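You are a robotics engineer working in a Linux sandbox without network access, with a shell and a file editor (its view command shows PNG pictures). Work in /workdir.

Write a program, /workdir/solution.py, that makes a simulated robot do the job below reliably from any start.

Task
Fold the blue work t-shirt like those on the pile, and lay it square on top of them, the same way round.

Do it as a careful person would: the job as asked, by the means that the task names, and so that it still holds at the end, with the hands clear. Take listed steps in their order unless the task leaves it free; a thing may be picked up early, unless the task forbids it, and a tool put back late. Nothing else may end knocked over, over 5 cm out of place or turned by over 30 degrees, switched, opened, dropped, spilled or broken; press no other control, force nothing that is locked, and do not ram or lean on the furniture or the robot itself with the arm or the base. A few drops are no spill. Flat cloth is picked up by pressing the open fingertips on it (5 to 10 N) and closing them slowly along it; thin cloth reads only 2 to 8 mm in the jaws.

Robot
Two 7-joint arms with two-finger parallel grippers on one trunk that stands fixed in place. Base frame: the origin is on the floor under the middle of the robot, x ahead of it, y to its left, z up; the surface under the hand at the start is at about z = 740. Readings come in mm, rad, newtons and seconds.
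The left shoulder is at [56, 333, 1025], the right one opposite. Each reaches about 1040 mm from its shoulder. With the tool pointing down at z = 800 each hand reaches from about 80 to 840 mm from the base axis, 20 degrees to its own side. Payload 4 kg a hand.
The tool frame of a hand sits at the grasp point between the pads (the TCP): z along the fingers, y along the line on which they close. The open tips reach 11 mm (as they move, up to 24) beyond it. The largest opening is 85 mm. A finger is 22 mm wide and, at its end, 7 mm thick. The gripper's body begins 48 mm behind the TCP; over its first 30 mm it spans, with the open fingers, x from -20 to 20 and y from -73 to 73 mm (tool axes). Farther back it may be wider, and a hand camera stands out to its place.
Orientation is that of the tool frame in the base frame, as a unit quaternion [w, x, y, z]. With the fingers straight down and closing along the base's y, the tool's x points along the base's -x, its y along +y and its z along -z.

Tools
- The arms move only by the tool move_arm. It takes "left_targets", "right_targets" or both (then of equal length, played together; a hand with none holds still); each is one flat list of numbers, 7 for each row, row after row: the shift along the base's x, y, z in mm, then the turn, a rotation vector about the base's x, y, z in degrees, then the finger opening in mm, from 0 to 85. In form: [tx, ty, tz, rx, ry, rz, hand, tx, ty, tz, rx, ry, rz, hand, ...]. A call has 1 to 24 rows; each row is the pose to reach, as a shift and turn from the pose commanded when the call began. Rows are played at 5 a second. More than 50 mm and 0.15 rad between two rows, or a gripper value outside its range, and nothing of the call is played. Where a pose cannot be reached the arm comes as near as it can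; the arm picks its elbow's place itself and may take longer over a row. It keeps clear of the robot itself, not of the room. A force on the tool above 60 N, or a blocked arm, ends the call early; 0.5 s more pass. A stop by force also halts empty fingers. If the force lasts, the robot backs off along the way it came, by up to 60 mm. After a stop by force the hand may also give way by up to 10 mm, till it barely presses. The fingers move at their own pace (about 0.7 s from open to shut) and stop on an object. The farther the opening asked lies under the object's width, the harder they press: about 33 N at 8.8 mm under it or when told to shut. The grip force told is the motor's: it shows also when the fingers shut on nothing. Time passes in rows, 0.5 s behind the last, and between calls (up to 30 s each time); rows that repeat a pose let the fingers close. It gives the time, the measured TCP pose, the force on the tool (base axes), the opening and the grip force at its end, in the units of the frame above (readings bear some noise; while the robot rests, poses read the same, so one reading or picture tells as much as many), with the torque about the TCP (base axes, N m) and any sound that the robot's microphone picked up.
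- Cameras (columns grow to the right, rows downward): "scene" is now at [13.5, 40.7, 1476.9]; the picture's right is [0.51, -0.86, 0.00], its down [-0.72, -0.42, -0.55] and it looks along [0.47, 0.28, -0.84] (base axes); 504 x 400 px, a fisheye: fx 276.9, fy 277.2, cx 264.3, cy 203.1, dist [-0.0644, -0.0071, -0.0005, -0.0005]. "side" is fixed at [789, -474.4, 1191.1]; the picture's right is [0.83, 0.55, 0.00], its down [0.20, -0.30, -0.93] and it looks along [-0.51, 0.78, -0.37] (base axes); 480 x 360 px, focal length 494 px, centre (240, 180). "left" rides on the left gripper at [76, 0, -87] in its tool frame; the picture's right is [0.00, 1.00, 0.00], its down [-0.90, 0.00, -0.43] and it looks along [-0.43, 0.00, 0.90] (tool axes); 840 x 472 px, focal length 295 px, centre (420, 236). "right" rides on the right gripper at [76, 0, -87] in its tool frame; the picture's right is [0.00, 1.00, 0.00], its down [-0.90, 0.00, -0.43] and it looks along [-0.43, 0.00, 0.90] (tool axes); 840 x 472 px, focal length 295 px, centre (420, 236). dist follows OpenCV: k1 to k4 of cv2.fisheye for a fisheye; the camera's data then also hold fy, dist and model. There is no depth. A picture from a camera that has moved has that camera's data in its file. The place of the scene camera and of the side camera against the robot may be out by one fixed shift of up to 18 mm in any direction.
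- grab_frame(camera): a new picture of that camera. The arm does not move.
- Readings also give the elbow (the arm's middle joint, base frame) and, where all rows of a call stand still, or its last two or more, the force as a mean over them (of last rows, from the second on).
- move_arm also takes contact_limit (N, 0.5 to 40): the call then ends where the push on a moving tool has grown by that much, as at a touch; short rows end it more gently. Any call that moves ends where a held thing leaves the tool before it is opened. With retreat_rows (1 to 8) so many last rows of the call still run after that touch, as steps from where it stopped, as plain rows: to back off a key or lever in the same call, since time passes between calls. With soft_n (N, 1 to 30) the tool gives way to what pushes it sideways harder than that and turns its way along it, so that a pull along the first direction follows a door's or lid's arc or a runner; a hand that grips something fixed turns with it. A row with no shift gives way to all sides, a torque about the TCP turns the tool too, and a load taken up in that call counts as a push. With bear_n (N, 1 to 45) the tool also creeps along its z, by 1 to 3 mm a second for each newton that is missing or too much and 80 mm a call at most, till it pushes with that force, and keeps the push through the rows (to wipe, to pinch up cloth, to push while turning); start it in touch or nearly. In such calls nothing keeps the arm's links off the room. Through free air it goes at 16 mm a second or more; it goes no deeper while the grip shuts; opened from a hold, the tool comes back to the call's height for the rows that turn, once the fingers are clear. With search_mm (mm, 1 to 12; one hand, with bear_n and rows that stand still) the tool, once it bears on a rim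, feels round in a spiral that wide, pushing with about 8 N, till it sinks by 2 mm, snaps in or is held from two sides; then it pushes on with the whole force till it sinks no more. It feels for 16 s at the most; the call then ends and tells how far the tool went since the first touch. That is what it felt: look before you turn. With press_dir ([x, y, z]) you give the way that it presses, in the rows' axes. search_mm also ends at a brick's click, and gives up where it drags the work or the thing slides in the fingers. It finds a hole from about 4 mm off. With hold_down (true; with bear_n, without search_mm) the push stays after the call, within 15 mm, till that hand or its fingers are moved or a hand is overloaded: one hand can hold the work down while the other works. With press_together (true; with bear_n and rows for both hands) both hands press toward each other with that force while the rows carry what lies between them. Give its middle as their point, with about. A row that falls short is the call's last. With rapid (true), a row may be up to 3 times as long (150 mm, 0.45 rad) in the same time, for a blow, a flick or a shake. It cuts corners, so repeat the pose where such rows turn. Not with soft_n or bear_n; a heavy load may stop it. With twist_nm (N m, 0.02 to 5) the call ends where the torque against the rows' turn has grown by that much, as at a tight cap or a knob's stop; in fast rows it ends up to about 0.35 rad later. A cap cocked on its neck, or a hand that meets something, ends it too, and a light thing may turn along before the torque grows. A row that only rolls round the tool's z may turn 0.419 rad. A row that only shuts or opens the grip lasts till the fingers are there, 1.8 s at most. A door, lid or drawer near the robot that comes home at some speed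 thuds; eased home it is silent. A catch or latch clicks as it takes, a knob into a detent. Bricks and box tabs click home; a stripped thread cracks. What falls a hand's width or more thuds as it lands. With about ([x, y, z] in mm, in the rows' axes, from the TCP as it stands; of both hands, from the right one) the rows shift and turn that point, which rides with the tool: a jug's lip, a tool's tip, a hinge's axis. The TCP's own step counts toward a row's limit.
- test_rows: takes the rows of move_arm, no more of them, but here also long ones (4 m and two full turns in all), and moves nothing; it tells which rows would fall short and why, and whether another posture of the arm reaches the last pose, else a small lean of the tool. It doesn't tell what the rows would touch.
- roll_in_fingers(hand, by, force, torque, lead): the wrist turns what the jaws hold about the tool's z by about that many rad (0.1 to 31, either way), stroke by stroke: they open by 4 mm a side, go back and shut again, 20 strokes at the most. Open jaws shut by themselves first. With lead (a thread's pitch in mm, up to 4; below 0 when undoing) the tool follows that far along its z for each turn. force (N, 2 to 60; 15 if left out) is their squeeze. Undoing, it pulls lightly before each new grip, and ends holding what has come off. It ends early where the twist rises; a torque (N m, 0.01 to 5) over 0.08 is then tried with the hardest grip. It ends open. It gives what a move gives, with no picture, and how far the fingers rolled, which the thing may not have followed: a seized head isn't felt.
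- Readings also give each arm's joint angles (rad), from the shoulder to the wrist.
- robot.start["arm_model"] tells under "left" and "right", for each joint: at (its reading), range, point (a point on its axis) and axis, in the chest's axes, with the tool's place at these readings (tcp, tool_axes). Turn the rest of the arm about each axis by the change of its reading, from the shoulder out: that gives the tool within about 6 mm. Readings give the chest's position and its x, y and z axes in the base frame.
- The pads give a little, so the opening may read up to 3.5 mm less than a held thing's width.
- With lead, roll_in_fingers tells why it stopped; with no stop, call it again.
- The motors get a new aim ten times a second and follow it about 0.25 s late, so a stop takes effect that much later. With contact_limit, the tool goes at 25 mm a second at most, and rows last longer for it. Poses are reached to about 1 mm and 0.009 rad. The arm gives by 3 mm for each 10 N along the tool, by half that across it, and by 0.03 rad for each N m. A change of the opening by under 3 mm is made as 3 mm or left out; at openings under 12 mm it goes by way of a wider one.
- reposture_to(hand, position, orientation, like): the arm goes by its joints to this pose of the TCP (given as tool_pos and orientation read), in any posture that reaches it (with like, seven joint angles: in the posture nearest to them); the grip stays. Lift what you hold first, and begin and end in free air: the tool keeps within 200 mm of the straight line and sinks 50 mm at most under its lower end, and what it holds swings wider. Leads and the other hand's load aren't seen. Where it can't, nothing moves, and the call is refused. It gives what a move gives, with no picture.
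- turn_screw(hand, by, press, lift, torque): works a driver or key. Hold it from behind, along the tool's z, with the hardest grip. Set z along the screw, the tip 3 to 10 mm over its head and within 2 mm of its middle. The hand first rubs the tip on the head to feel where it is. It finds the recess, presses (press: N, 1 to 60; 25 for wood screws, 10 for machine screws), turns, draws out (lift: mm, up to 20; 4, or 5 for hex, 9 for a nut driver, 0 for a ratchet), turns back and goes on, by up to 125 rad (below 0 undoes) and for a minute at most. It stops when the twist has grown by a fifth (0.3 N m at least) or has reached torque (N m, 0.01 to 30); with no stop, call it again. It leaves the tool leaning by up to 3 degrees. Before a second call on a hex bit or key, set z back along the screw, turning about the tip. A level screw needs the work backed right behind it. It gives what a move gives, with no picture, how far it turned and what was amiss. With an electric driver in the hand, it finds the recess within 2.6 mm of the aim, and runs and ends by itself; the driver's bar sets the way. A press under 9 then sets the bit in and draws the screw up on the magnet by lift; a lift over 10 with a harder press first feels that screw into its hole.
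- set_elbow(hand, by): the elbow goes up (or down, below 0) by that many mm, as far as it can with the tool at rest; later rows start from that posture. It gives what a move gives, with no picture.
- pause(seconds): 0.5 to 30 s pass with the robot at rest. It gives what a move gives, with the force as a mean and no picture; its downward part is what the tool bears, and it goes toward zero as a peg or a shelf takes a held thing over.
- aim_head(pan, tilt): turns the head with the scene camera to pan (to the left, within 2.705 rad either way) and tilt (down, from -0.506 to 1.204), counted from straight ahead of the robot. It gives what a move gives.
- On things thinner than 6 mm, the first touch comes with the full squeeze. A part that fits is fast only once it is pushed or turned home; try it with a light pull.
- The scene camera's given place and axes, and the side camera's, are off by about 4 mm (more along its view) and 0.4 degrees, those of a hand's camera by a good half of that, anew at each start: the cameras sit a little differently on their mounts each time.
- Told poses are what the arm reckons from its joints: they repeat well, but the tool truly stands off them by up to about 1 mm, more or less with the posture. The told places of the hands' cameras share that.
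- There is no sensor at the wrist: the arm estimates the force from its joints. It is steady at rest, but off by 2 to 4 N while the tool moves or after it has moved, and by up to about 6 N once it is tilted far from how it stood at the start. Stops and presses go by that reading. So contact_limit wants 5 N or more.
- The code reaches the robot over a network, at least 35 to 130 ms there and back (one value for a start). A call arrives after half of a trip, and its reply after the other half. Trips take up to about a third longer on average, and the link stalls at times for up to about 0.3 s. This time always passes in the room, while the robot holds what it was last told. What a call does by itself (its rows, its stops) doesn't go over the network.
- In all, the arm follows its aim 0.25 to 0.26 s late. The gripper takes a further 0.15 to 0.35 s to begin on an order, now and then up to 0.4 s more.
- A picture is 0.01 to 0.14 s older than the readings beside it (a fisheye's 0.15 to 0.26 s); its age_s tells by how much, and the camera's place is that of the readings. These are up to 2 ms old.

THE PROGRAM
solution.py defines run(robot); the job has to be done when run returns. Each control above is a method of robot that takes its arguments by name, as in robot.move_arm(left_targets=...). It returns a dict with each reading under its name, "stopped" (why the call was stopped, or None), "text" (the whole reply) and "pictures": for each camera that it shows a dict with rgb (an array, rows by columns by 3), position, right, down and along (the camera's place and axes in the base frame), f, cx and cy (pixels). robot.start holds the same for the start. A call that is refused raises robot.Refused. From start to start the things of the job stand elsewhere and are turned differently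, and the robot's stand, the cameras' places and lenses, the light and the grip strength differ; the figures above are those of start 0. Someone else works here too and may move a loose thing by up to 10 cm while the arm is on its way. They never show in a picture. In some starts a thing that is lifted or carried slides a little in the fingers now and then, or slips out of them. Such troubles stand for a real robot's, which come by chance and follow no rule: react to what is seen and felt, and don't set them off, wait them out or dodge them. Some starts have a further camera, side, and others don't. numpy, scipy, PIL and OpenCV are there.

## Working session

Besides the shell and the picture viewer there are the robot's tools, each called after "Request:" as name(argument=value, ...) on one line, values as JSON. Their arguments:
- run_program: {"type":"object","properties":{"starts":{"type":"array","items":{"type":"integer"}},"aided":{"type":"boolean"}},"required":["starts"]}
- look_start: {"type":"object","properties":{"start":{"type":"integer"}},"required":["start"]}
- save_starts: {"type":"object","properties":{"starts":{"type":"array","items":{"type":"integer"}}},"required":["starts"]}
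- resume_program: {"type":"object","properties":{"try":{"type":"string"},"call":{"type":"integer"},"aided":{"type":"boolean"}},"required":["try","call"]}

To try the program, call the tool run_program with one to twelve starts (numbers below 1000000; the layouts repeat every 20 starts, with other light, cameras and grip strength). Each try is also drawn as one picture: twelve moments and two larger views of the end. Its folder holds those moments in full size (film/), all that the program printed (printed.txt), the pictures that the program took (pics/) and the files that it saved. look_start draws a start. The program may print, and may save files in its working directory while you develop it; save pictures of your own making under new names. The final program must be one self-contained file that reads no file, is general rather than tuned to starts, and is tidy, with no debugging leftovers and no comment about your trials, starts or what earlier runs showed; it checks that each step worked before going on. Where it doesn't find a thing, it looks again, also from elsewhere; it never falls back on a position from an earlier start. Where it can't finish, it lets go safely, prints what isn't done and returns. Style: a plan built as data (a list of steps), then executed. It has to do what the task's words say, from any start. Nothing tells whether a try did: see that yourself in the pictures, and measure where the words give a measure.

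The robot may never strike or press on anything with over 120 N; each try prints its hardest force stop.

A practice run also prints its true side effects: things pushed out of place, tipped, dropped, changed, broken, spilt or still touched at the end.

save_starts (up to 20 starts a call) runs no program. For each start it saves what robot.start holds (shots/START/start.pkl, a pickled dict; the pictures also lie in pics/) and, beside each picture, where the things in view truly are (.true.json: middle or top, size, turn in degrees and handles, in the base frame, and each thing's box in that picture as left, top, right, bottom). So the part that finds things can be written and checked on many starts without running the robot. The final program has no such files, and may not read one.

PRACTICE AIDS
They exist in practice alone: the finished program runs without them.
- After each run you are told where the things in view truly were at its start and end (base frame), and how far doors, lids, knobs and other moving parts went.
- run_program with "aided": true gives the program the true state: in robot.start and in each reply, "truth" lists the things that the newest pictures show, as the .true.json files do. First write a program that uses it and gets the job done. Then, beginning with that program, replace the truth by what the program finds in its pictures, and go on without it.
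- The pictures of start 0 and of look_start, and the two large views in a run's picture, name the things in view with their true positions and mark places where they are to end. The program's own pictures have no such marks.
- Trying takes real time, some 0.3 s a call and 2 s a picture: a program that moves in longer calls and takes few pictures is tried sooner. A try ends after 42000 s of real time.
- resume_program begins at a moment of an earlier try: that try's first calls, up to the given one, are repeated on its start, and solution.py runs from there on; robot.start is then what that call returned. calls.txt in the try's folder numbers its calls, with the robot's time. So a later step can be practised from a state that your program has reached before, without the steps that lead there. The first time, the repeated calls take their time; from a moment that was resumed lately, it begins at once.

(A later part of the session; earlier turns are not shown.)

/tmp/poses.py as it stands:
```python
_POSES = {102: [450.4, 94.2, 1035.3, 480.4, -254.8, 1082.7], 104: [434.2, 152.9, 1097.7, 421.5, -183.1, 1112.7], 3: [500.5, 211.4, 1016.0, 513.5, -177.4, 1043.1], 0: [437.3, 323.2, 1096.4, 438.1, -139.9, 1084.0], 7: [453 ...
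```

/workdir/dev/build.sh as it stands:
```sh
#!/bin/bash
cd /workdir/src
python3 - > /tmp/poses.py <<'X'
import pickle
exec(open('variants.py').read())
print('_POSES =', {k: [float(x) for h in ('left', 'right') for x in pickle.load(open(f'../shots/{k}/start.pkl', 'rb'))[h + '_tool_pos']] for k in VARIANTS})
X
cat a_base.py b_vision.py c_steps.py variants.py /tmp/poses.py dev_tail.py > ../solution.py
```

```bash
cd /workdir && cat src/a_base.py src/b_vision.py src/c_steps.py > solution.py && cp solution.py old/solution_042.py && python3 dev/dry.py 6 18 1 0 4 15 2>/dev/null | grep -v "^step"; cat dev/ends.py; cat dev/looks.py; cat dev/zoom.py; cat src/variants.py
```

```text
layout 6
    landing   [787. 124.] 0 487
    stand fold_in_half left
    pile bring_pile_near  [ 481. -134.]
    close lay_on_pile  132
    pile put_pile_back  [ 481. -344.]
done
   t 323
done
layout 18
    landing   [957.  10.] -4 640
    stand fold_sleeves left
    pile bring_pile_near  [ 481. -214.]
    close lay_on_pile  128
    pile put_pile_back  [ 481. -343.]
done
   t 311
done
layout 1
    landing   [787. 124.] 0 487
    pile bring_pile_near  [ 481. -143.]
    close lay_on_pile  135
    pile put_pile_back  [ 481. -344.]
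done
   t 319
done
layout 0
    landing   [787. 125.] 0 487
    close fold_in_half  128
    close lay_on_pile  124
    close check_pile  128
done
   t 263
done
layout 4
    landing   [967.  10.] -4 650
    stand fold_sleeves left
    close draw_in_seams  104
    close fold_in_half  119
    close lay_on_pile  124
done
   t 252
done
layout 15
    lean open_by_sleeves left 32
    landing   [788. 124.] 0 488
    lean draw_in_seams left 32
    lean turn_round left 32
    pile bring_pile_near  [481. -67.]
    lean lay_on_pile left 48
    pile put_pile_back  [ 481. -276.]
done
   t 342
done
# usage: ends.py RUN width start...  : the end on the pile (T frame) with the outline of the pile as first seen (green) and its true box (yellow)
exec(open('/workdir/dev/looks.py').read().split("if __name__")[0])
run,w=sys.argv[1],int(sys.argv[2]); ims=[];lab=[]
def pile_mask(P,z,c):
    v=TopView(P,z); m=[m for m in blobs(v.cloth,30000) if m[cell_of(c)]]
    return v,(m[0] if m else None)
for a in sys.argv[3:]:
    r,k=(a.split('_') if '_' in a else (run,a)); k=int(k); dx,dy=OFF[k%20]; L=looks(r,k); T=Frame((481+dx,-352+dy),1)
    v0,m0=pile_mask(L[1][1],769,T.origin); name,P=L[-1]; v,m=pile_mask(P,790,T.origin)
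    c=Canvas(v.rgb,220+dx,740+dx,-572+dy,-132+dy,0.66,0.7); c.mask(m0)
    c.line(T.at(np.array([-186,-186,186,186]),np.array([-143,143,143,-143])),(0,255,255),True)
    ims.append(c.im); lab.append(f'{a}:{name}')
    for tag,mm in (('pile',m0),('end',m)):
        if mm is None: continue
        s=Shape(mm); b=s.box(T); u,vv=T.local(s.points).T; U,V=b.frame.local(s.points).T
        print(a,tag,f'box {b.length:.0f}x{b.width:.0f} at',np.round(T.local(b.frame.origin)),f'turn {b.frame.angle-1:.1f} | extent u {u.min():.0f} {u.max():.0f} v {vv.min():.0f} {vv.max():.0f} | own {np.ptp(U):.0f}x{np.ptp(V):.0f} fill {len(u)*4/np.ptp(U)/np.ptp(V):.2f}')
mont(ims,'/workdir/v/m.png',min(len(ims),3),w,lab)
# usage: looks.py RUN cols width start[:from[:to]]...   mosaics of each look, in the T frame
exec(open('/workdir/dev/vt.py').read())
def looks(run,k):
    fs=[f for f in sorted(glob.glob(f'/workdir/runs/{run}_start{k}/pics/*_right.json')) if '/000_' not in f]
    fs=[f for f in fs if json.load(open(f))['position'][2]>1290]
    return [(fs[i].split('/')[-1][:3],[geo.load(f[:-5]+'.png') for f in fs[i:i+2]]) for i in range(0,len(fs)-1,2)]
if __name__=='__main__':
    run,n,w=sys.argv[1],int(sys.argv[2]),int(sys.argv[3]); ims=[];lab=[]
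    for a in sys.argv[4:]:
        a=[int(x) for x in a.split(':')]; k=a[0]; dx,dy=OFF[k%20]
        for name,P in looks(run,k)[(a[1] if len(a)>1 else 4):(a[2] if len(a)>2 else None)]:
            pile=P[0]['position'][1]-dy<-100 and OFF[k%20][1]>-560 and abs(P[0]['position'][1]-70)>5
            y=P[0]['position'][1]-dy if pile else 85
            v=TopView(P,795 if pile else 745); c=Canvas(v.rgb,220+dx,1010+dx,y-400+dy,y+400+dy,1.0,0.7)
            ims.append(geo.grid(c.im[:,:,::-1],220,1010,y-400,y+400,1.0)); lab.append(f'{k}:{name}')
        while len(ims)%n and os.environ.get('PAD'): ims.append(ims[-1]*0); lab.append('')
    mont(ims,'/workdir/v/m.png',n,w,lab)
# usage: zoom.py cols width RUN_k:i[,i..] ... : looks around the shirt
exec(open('/workdir/dev/collar3.py').read().split("if __name__=='__main__':\n  ims")[0])
n,w=int(sys.argv[1]),int(sys.argv[2]); ims=[];lab=[]
for a in sys.argv[3:]:
    a,ii=a.split(':'); r,k=a.split('_'); k=int(k); dx,dy=OFF[k%20]; L=looks(r,k)
    for i in map(int,ii.split(',')):
        v,s=shirt_of(L[i][1],dx,dy); y=round((s.centre[1]-dy)/10)*10; H=int(os.environ.get('H',220))
        c=Canvas(v.rgb,260+dx,1010+dx,y-H+dy,y+H+dy,0.8,0.7)
        ims.append(geo.grid(c.im[:,:,::-1],260,1010,y-H,y+H,0.8)); lab.append(f'{k}:{L[i][0]}')
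mont(ims,'/workdir/v/m.png',n,w,lab)
VARIANTS = {102: {}, 104: {}, 3: {}, 0: {}, 7: {}, 115: {}}
```

View /workdir/runs/041_start19/film.png

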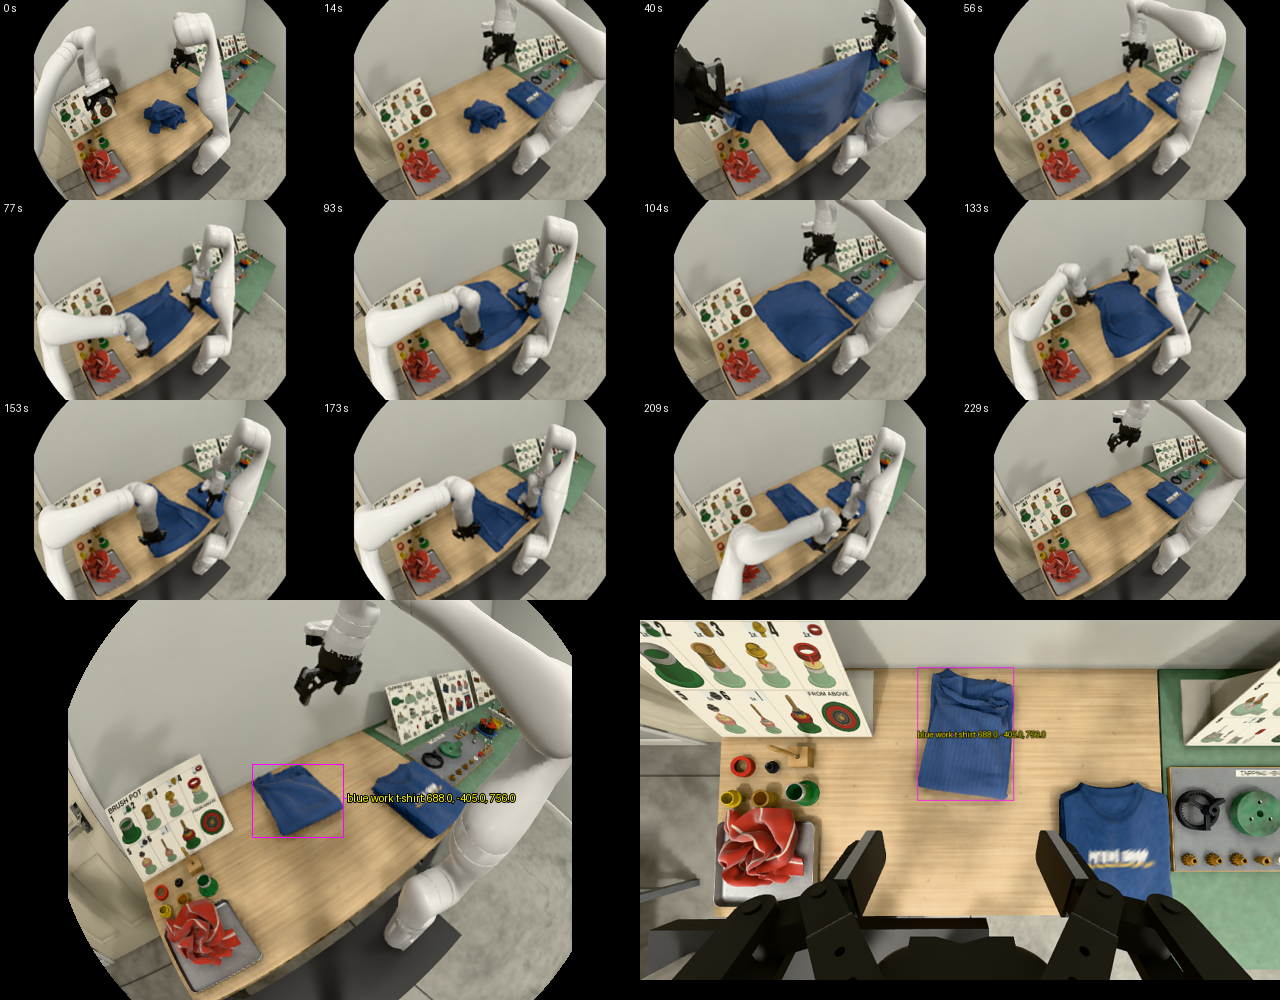

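```bash
cd /workdir && dev/build.sh && python3 -c "import ast;ast.parse(open('solution.py').read())"
```

```text
(no output)
```

Request:
run_program(starts=[169,178,163,166,161,171], aided=true)

```text
start 169: the program ran to its end; ended at 318 s after 149 calls; force stops 0; side effects: none; picture: runs/042_start169/film.png
truly, at the start (base frame, mm): blue work t-shirt middle [423.0, 28.0, 777.0], its own corners (two of the hem, then the upper outer ends) [[323.0, -9.0, 742.0], [418.0, 61.0, 742.0], [335.0, 145.0, 741.0], [373.0, -27.0, 741.0]], the middle of its top edge [534.0, 127.0, 742.0], 14% lying open; pot brush middle [634.0, 405.0, 802.0], turned -90.0 degrees; brush pot middle [536.0, 395.0, 765.0], turned -90.0 degrees; brush block middle [634.0, 405.0, 753.0], turned -90.0 degrees; pot strainer middle [520.0, 491.0, 760.0], turned -90.0 degrees; folded blue t-shirt middle [381.0, -452.0, 769.0], turned -89.0 degrees; red towel middle [382.0, 497.0, 767.0], its own corners [[353.0, 518.0, 745.0], [309.0, 395.0, 745.0], [459.0, 453.0, 768.0], [477.0, 615.0, 741.0]], 25% lying open; dust lid middle [608.0, 487.0, 750.0], turned -90.0 degrees; folded blue t-shirt middle [398.0, -447.0, 749.0], turned -91.0 degrees; brush pot leaflet middle [791.0, 422.0, 873.0], turned -90.0 degrees; steel tray middle [347.0, 487.0, 752.0], turned -90.0 degrees; pot funnel middle [520.0, 573.0, 762.0], turned -90.0 degrees
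truly, at the end (base frame, mm): blue work t-shirt middle [358.0, -450.0, 794.0], its own corners (two of the hem, then the upper outer ends) [[474.0, -378.0, 784.0], [472.0, -527.0, 781.0], [450.0, -490.0, 789.0], [441.0, -386.0, 800.0]], the middle of its top edge [553.0, -420.0, 781.0], 28% lying open; red towel middle [382.0, 497.0, 767.0], its own corners [[353.0, 518.0, 745.0], [309.0, 395.0, 745.0], [459.0, 453.0, 768.0], [477.0, 615.0, 741.0]], 25% lying open; pot funnel middle [520.0, 573.0, 762.0], turned -90.0 degrees; steel tray middle [347.0, 487.0, 752.0], turned -90.0 degrees; pot strainer middle [520.0, 491.0, 760.0], turned -90.0 degrees; pot brush middle [634.0, 405.0, 802.0], turned -90.0 degrees; dust lid middle [608.0, 487.0, 750.0], turned -90.0 degrees; brush pot middle [536.0, 395.0, 765.0], turned -90.0 degrees

start 178: the program ran to its end; ended at 394 s after 182 calls; force stops 0; side effects: none; picture: runs/042_start178/film.png
truly, at the start (base frame, mm): blue work t-shirt middle [492.0, -369.0, 777.0], its own corners (two of the hem, then the upper outer ends) [[400.0, -423.0, 742.0], [481.0, -337.0, 742.0], [385.0, -269.0, 741.0], [452.0, -432.0, 741.0]], the middle of its top edge [584.0, -253.0, 742.0], 14% lying open; pot brush middle [634.0, 105.0, 802.0], turned -90.0 degrees; brush pot middle [536.0, 95.0, 765.0], turned -90.0 degrees; brush block middle [634.0, 105.0, 753.0], turned -90.0 degrees; red towel middle [382.0, 197.0, 767.0], its own corners [[353.0, 218.0, 745.0], [309.0, 95.0, 745.0], [459.0, 153.0, 768.0], [477.0, 315.0, 741.0]], 25% lying open; pot strainer middle [520.0, 191.0, 760.0], turned -90.0 degrees; steel tray middle [347.0, 187.0, 752.0], turned -90.0 degrees; dust lid middle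 [608.0, 187.0, 750.0], turned -90.0 degrees; brush pot leaflet middle [791.0, 122.0, 873.0], turned -90.0 degrees; pot funnel middle [520.0, 273.0, 762.0], turned -90.0 degrees; folded blue t-shirt middle [381.0, -752.0, 769.0], turned -89.0 degrees
truly, at the end (base frame, mm): blue work t-shirt middle [345.0, -762.0, 795.0], its own corners (two of the hem, then the upper outer ends) [[448.0, -665.0, 781.0], [437.0, -868.0, 786.0], [423.0, -842.0, 794.0], [422.0, -715.0, 793.0]], the middle of its top edge [545.0, -759.0, 782.0], 29% lying open

start 163: the program ran to its end; ended at 356 s after 168 calls; force stops 0; side effects: none; picture: runs/042_start163/film.png
truly, at the start (base frame, mm): blue work t-shirt middle [559.0, -32.0, 777.0], its own corners (two of the hem, then the upper outer ends) [[462.0, -76.0, 742.0], [552.0, 1.0, 742.0], [463.0, 78.0, 741.0], [512.0, -90.0, 741.0]], the middle of its top edge [662.0, 74.0, 742.0], 14% lying open; brush pot middle [636.0, 395.0, 765.0], turned -90.0 degrees; pot brush middle [734.0, 405.0, 802.0], turned -90.0 degrees; brush block middle [734.0, 405.0, 753.0], turned -90.0 degrees; red towel middle [482.0, 497.0, 767.0], its own corners [[453.0, 518.0, 745.0], [409.0, 395.0, 745.0], [559.0, 453.0, 768.0], [577.0, 615.0, 741.0]], 25% lying open; folded blue t-shirt middle [481.0, -452.0, 769.0], turned -89.0 degrees; steel tray middle [447.0, 487.0, 752.0], turned -90.0 degrees; pot strainer middle [620.0, 491.0, 760.0], turned -90.0 degrees; folded blue t-shirt middle [498.0, -447.0, 749.0], turned -91.0 degrees
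truly, at the end (base frame, mm): blue work t-shirt middle [463.0, -451.0, 793.0], its own corners (two of the hem, then the upper outer ends) [[571.0, -370.0, 785.0], [591.0, -580.0, 796.0], [557.0, -508.0, 783.0], [546.0, -382.0, 798.0]], the middle of its top edge [660.0, -434.0, 781.0], 30% lying open; red towel middle [482.0, 497.0, 767.0], its own corners [[453.0, 518.0, 745.0], [409.0, 395.0, 745.0], [559.0, 453.0, 768.0], [577.0, 615.0, 741.0]], 25% lying open; steel tray middle [447.0, 487.0, 752.0], turned -90.0 degrees; pot funnel middle [620.0, 573.0, 762.0], turned -90.0 degrees; pot strainer middle [620.0, 491.0, 760.0], turned -90.0 degrees

start 166: the program ran to its end; ended at 397 s after 185 calls; force stops 0; side effects: none; picture: runs/042_start166/film.png
truly, at the start (base frame, mm): blue work t-shirt middle [579.0, -406.0, 777.0], its own corners (two of the hem, then the upper outer ends) [[477.0, -437.0, 742.0], [576.0, -373.0, 742.0], [498.0, -284.0, 741.0], [525.0, -458.0, 741.0]], the middle of its top edge [695.0, -314.0, 742.0], 14% lying open; red towel middle [433.0, 147.0, 767.0], its own corners [[403.0, 168.0, 745.0], [359.0, 45.0, 745.0], [509.0, 103.0, 768.0], [527.0, 264.0, 741.0]], 25% lying open; steel tray middle [397.0, 137.0, 752.0], turned -90.0 degrees; brush pot middle [586.0, 45.0, 765.0], turned -90.0 degrees; folded blue t-shirt middle [431.0, -802.0, 769.0], turned -89.0 degrees; pot strainer middle [570.0, 141.0, 760.0], turned -90.0 degrees; folded blue t-shirt middle [448.0, -797.0, 749.0], turned -91.0 degrees; pot brush middle [684.0, 55.0, 802.0], turned -90.0 degrees; pot funnel middle [570.0, 223.0, 762.0], turned -90.0 degrees; brush block middle [684.0, 55.0, 753.0], turned -90.0 degrees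; dust lid middle [658.0, 137.0, 750.0], turned -90.0 degrees
truly, at the end (base frame, mm): blue work t-shirt middle [410.0, -802.0, 792.0], its own corners (two of the hem, then the upper outer ends) [[557.0, -735.0, 789.0], [555.0, -879.0, 790.0], [503.0, -861.0, 788.0], [474.0, -715.0, 793.0]], the middle of its top edge [592.0, -791.0, 781.0], 29% lying open

start 161: the program ran to its end; ended at 386 s after 183 calls; force stops 0; side effects: none; picture: runs/042_start161/film.png
truly, at the start (base frame, mm): blue work t-shirt middle [607.0, -283.0, 777.0], its own corners (two of the hem, then the upper outer ends) [[515.0, -336.0, 742.0], [596.0, -250.0, 742.0], [500.0, -183.0, 741.0], [567.0, -345.0, 741.0]], the middle of its top edge [699.0, -166.0, 742.0], 14% lying open; pot brush middle [734.0, 105.0, 802.0], turned -90.0 degrees; brush pot middle [636.0, 95.0, 765.0], turned -90.0 degrees; red towel middle [483.0, 197.0, 767.0], its own corners [[453.0, 218.0, 745.0], [409.0, 95.0, 745.0], [559.0, 153.0, 768.0], [577.0, 314.0, 741.0]], 25% lying open; pot strainer middle [620.0, 191.0, 760.0], turned -90.0 degrees; brush block middle [734.0, 105.0, 753.0], turned -90.0 degrees; steel tray middle [447.0, 187.0, 752.0], turned -90.0 degrees; dust lid middle [708.0, 187.0, 750.0], turned -90.0 degrees; pot funnel middle [620.0, 273.0, 762.0], turned -90.0 degrees; folded blue t-shirt middle [481.0, -752.0, 769.0], turned -89.0 degrees; brush pot leaflet middle [891.0, 122.0, 873.0], turned -90.0 degrees; folded blue t-shirt middle [498.0, -747.0, 749.0], turned -91.0 degrees
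truly, at the end (base frame, mm): blue work t-shirt middle [452.0, -740.0, 794.0], its own corners (two of the hem, then the upper outer ends) [[589.0, -665.0, 793.0], [597.0, -816.0, 784.0], [533.0, -831.0, 790.0], [520.0, -667.0, 802.0]], the middle of its top edge [633.0, -727.0, 782.0], 29% lying open

start 171: the program ran to its end; ended at 345 s after 162 calls; force stops 0; side effects: none; picture: runs/042_start171/film.png
truly, at the start (base frame, mm): blue work t-shirt middle [570.0, 46.0, 777.0], its own corners (two of the hem, then the upper outer ends) [[464.0, 48.0, 742.0], [578.0, 79.0, 742.0], [531.0, 187.0, 741.0], [503.0, 13.0, 741.0]], the middle of its top edge [709.0, 98.0, 742.0], 14% lying open; folded blue t-shirt middle [481.0, -352.0, 769.0], turned -89.0 degrees; brush pot middle [636.0, 495.0, 765.0], turned -90.0 degrees; red towel middle [482.0, 597.0, 767.0], its own corners [[453.0, 618.0, 745.0], [409.0, 495.0, 745.0], [559.0, 553.0, 768.0], [577.0, 715.0, 741.0]], 25% lying open; folded blue t-shirt middle [498.0, -347.0, 749.0], turned -91.0 degrees; steel tray middle [447.0, 587.0, 752.0], turned -90.0 degrees; pot brush middle [734.0, 505.0, 802.0], turned -90.0 degrees; pot strainer middle [620.0, 591.0, 760.0], turned -90.0 degrees
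truly, at the end (base frame, mm): blue work t-shirt middle [468.0, -352.0, 795.0], its own corners (two of the hem, then the upper outer ends) [[596.0, -281.0, 781.0], [575.0, -446.0, 802.0], [587.0, -358.0, 802.0], [502.0, -255.0, 795.0]], the middle of its top edge [628.0, -292.0, 785.0], 28% lying open; red towel middle [482.0, 597.0, 767.0], its own corners [[453.0, 618.0, 745.0], [409.0, 495.0, 745.0], [559.0, 553.0, 768.0], [577.0, 715.0, 741.0]], 25% lying open; steel tray middle [447.0, 587.0, 752.0], turned -90.0 degrees; pot funnel middle [620.0, 673.0, 762.0], turned -90.0 degrees; pot strainer middle [620.0, 591.0, 760.0], turned -90.0 degrees
```

```bash
cd /workdir; for k in 169 178 163 166 161 171; do echo == $k; grep -E "trouble|^done|not done" runs/042_start$k/log.txt; done; python3 dev/ends.py 042 560 169 178 163 166 161 171
```

```text
== 169
done
== 178
done
== 163
done
== 166
done
== 161
done
== 171
done
169 pile box 362x274 at [0. 3.] turn 1.0 | extent u -183 180 v -134 143 | own 364x281 fill 0.92
169 end box 382x271 at [-0.  3.] turn 1.3 | extent u -195 192 v -134 140 | own 385x274 fill 0.92
178 pile box 360x274 at [ 2. -0.] turn -0.4 | extent u -179 180 v -140 139 | own 359x277 fill 0.94
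178 end box 387x285 at [ -9. -13.] turn -1.1 | extent u -203 184 v -164 135 | own 386x293 fill 0.91
163 pile box 356x275 at [ 0. -2.] turn 0.0 | extent u -178 178 v -141 137 | own 356x277 fill 0.95
163 end box 377x293 at [ 4. -9.] turn 0.2 | extent u -187 190 v -160 144 | own 377x303 fill 0.89
166 pile box 358x276 at [5. 2.] turn -0.4 | extent u -175 184 v -138 143 | own 359x279 fill 0.94
166 end box 368x283 at [ 5. -0.] turn 0.2 | extent u -179 188 v -150 144 | own 367x294 fill 0.90
161 pile box 356x274 at [-4.  2.] turn 0.0 | extent u -181 172 v -136 141 | own 354x277 fill 0.94
161 end box 362x285 at [-13.  16.] turn 1.7 | extent u -197 168 v -131 164 | own 361x297 fill 0.89
171 pile box 359x277 at [-1.  5.] turn 0.0 | extent u -182 176 v -135 145 | own 358x279 fill 0.94
171 end box 364x299 at [6. 2.] turn 0.2 | extent u -177 187 v -149 158 | own 364x307 fill 0.88
```

View /workdir/v/m.png

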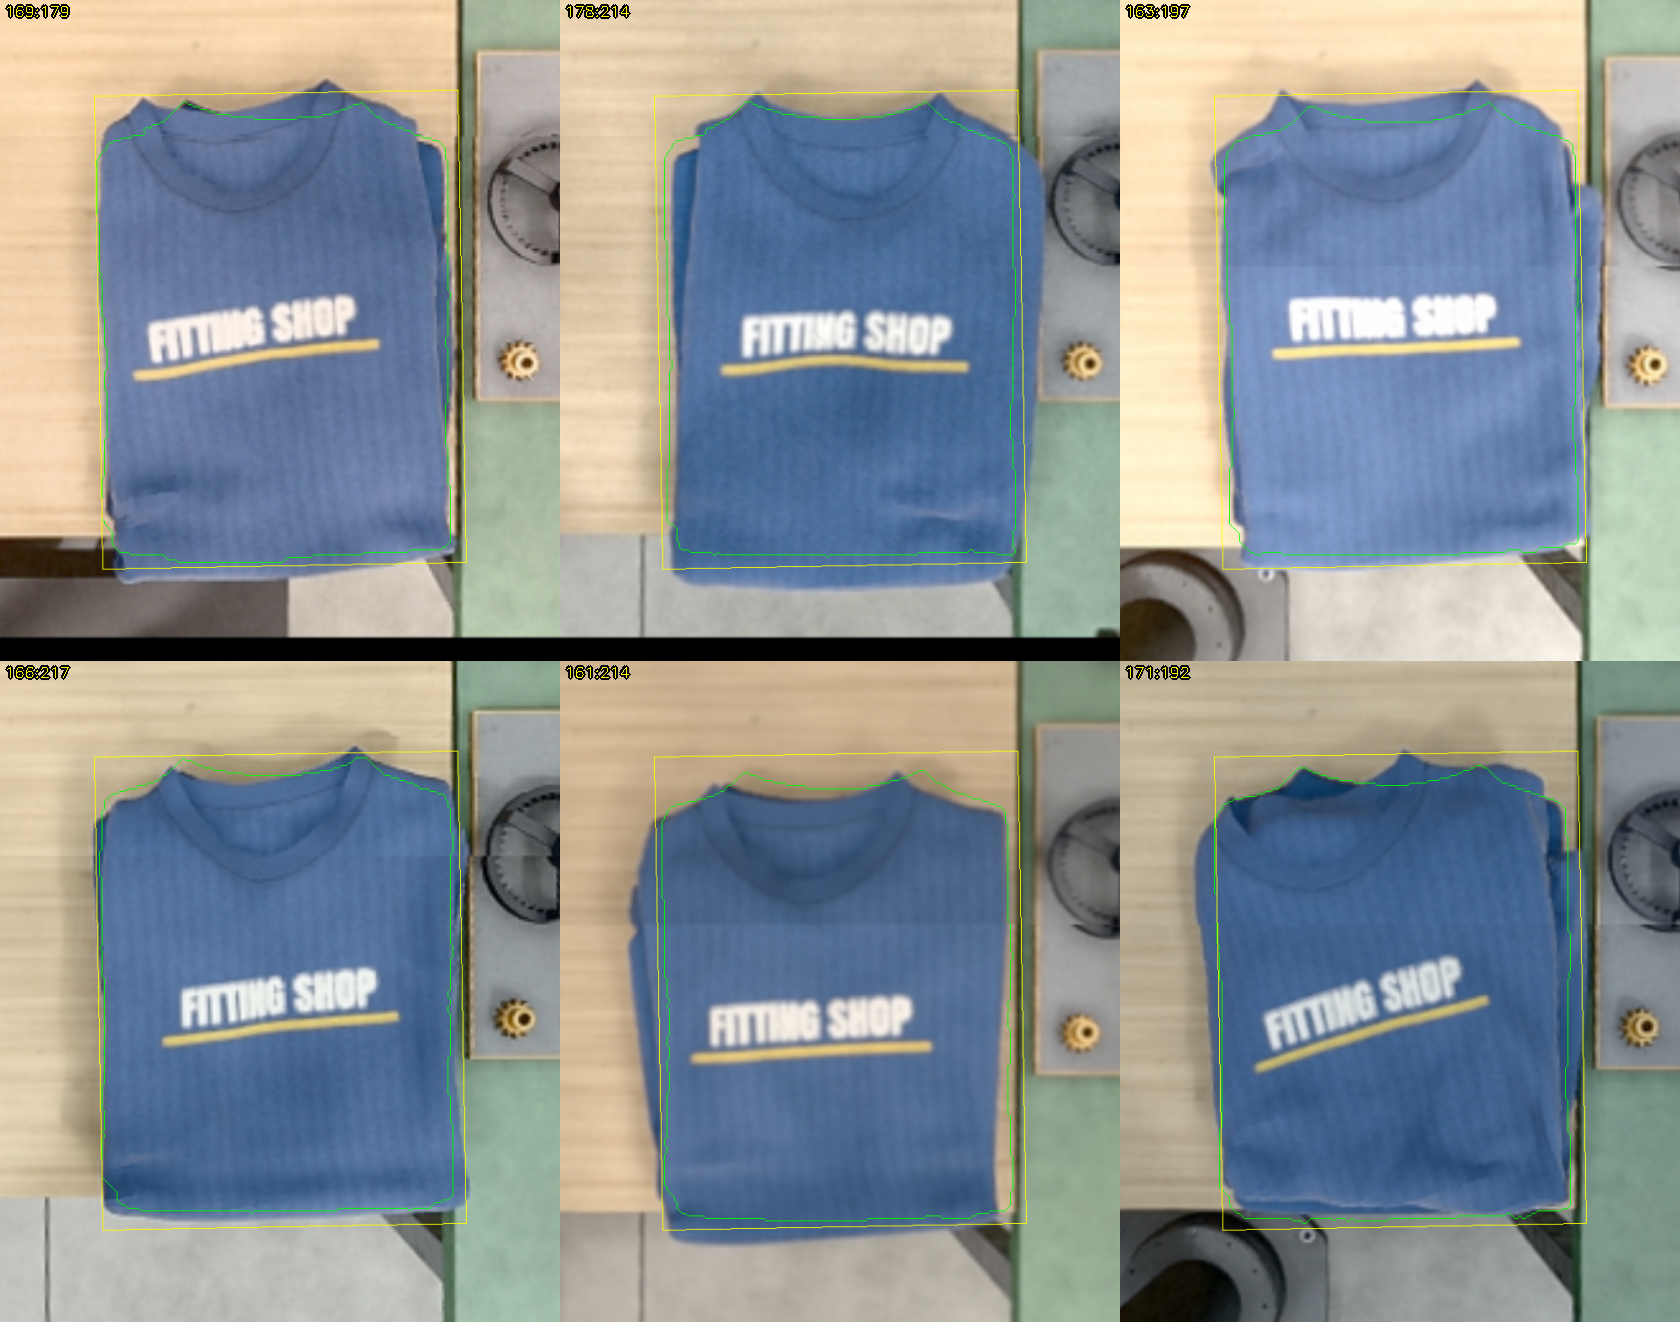

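```bash
cd /workdir && PAD=1 python3 dev/looks.py 042 5 390 171:4:14 169:4:14
```

```text
(no output)
```

View /workdir/v/m.png

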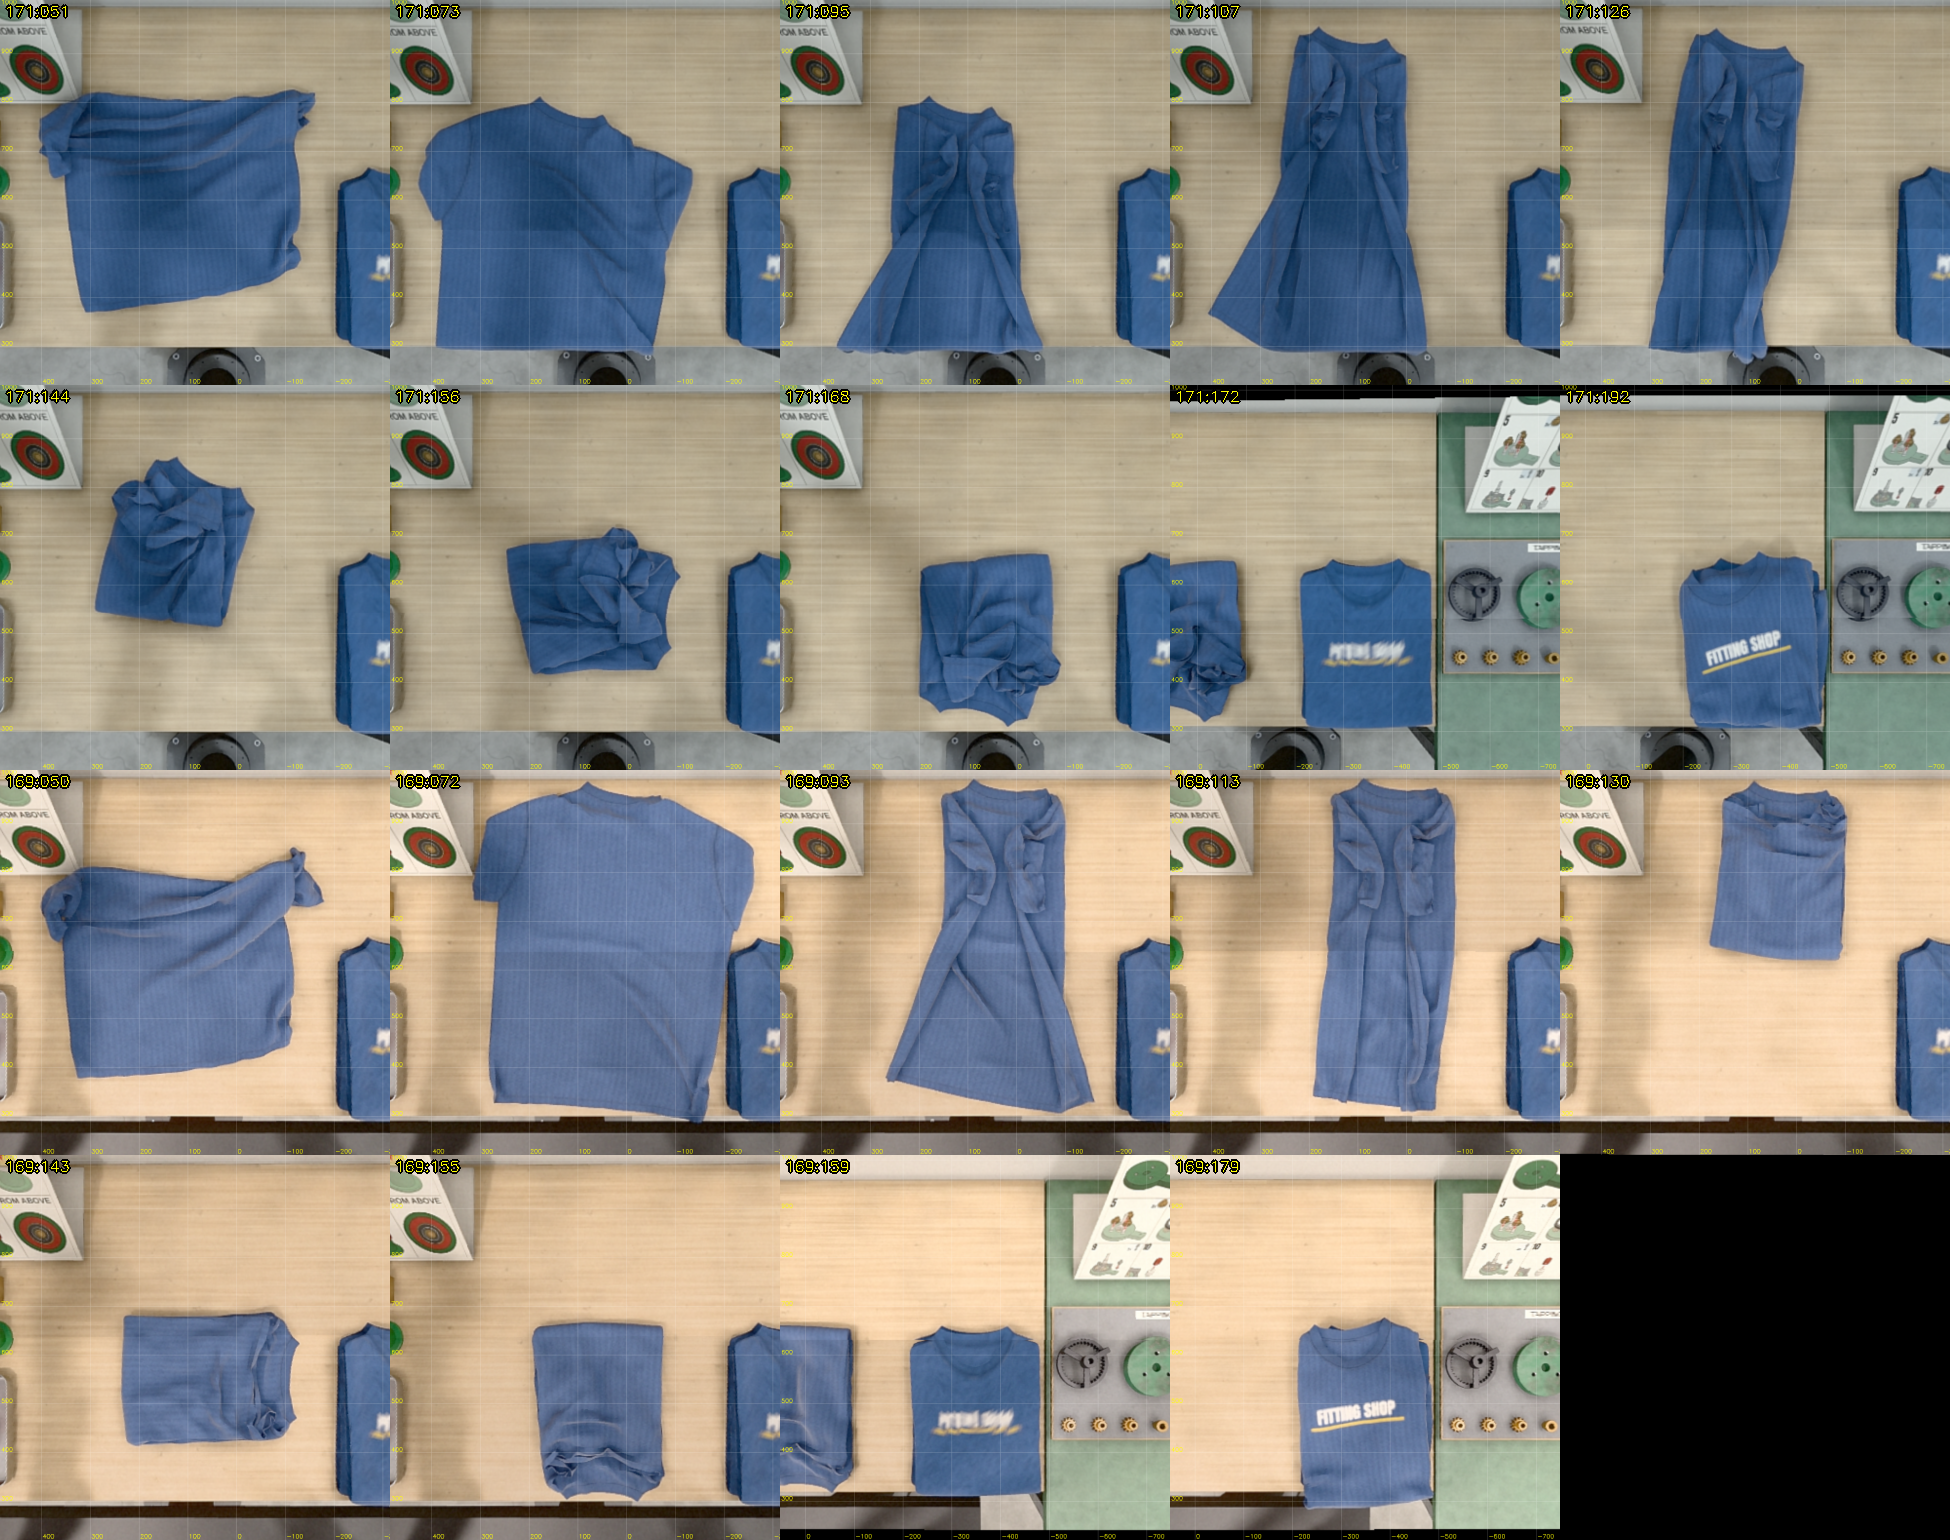

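```bash
cd /workdir && PAD=1 python3 dev/looks.py 042 7 280 163:4:11 178:4:11 166:4:11 161:4:11
```

```text
(no output)
```

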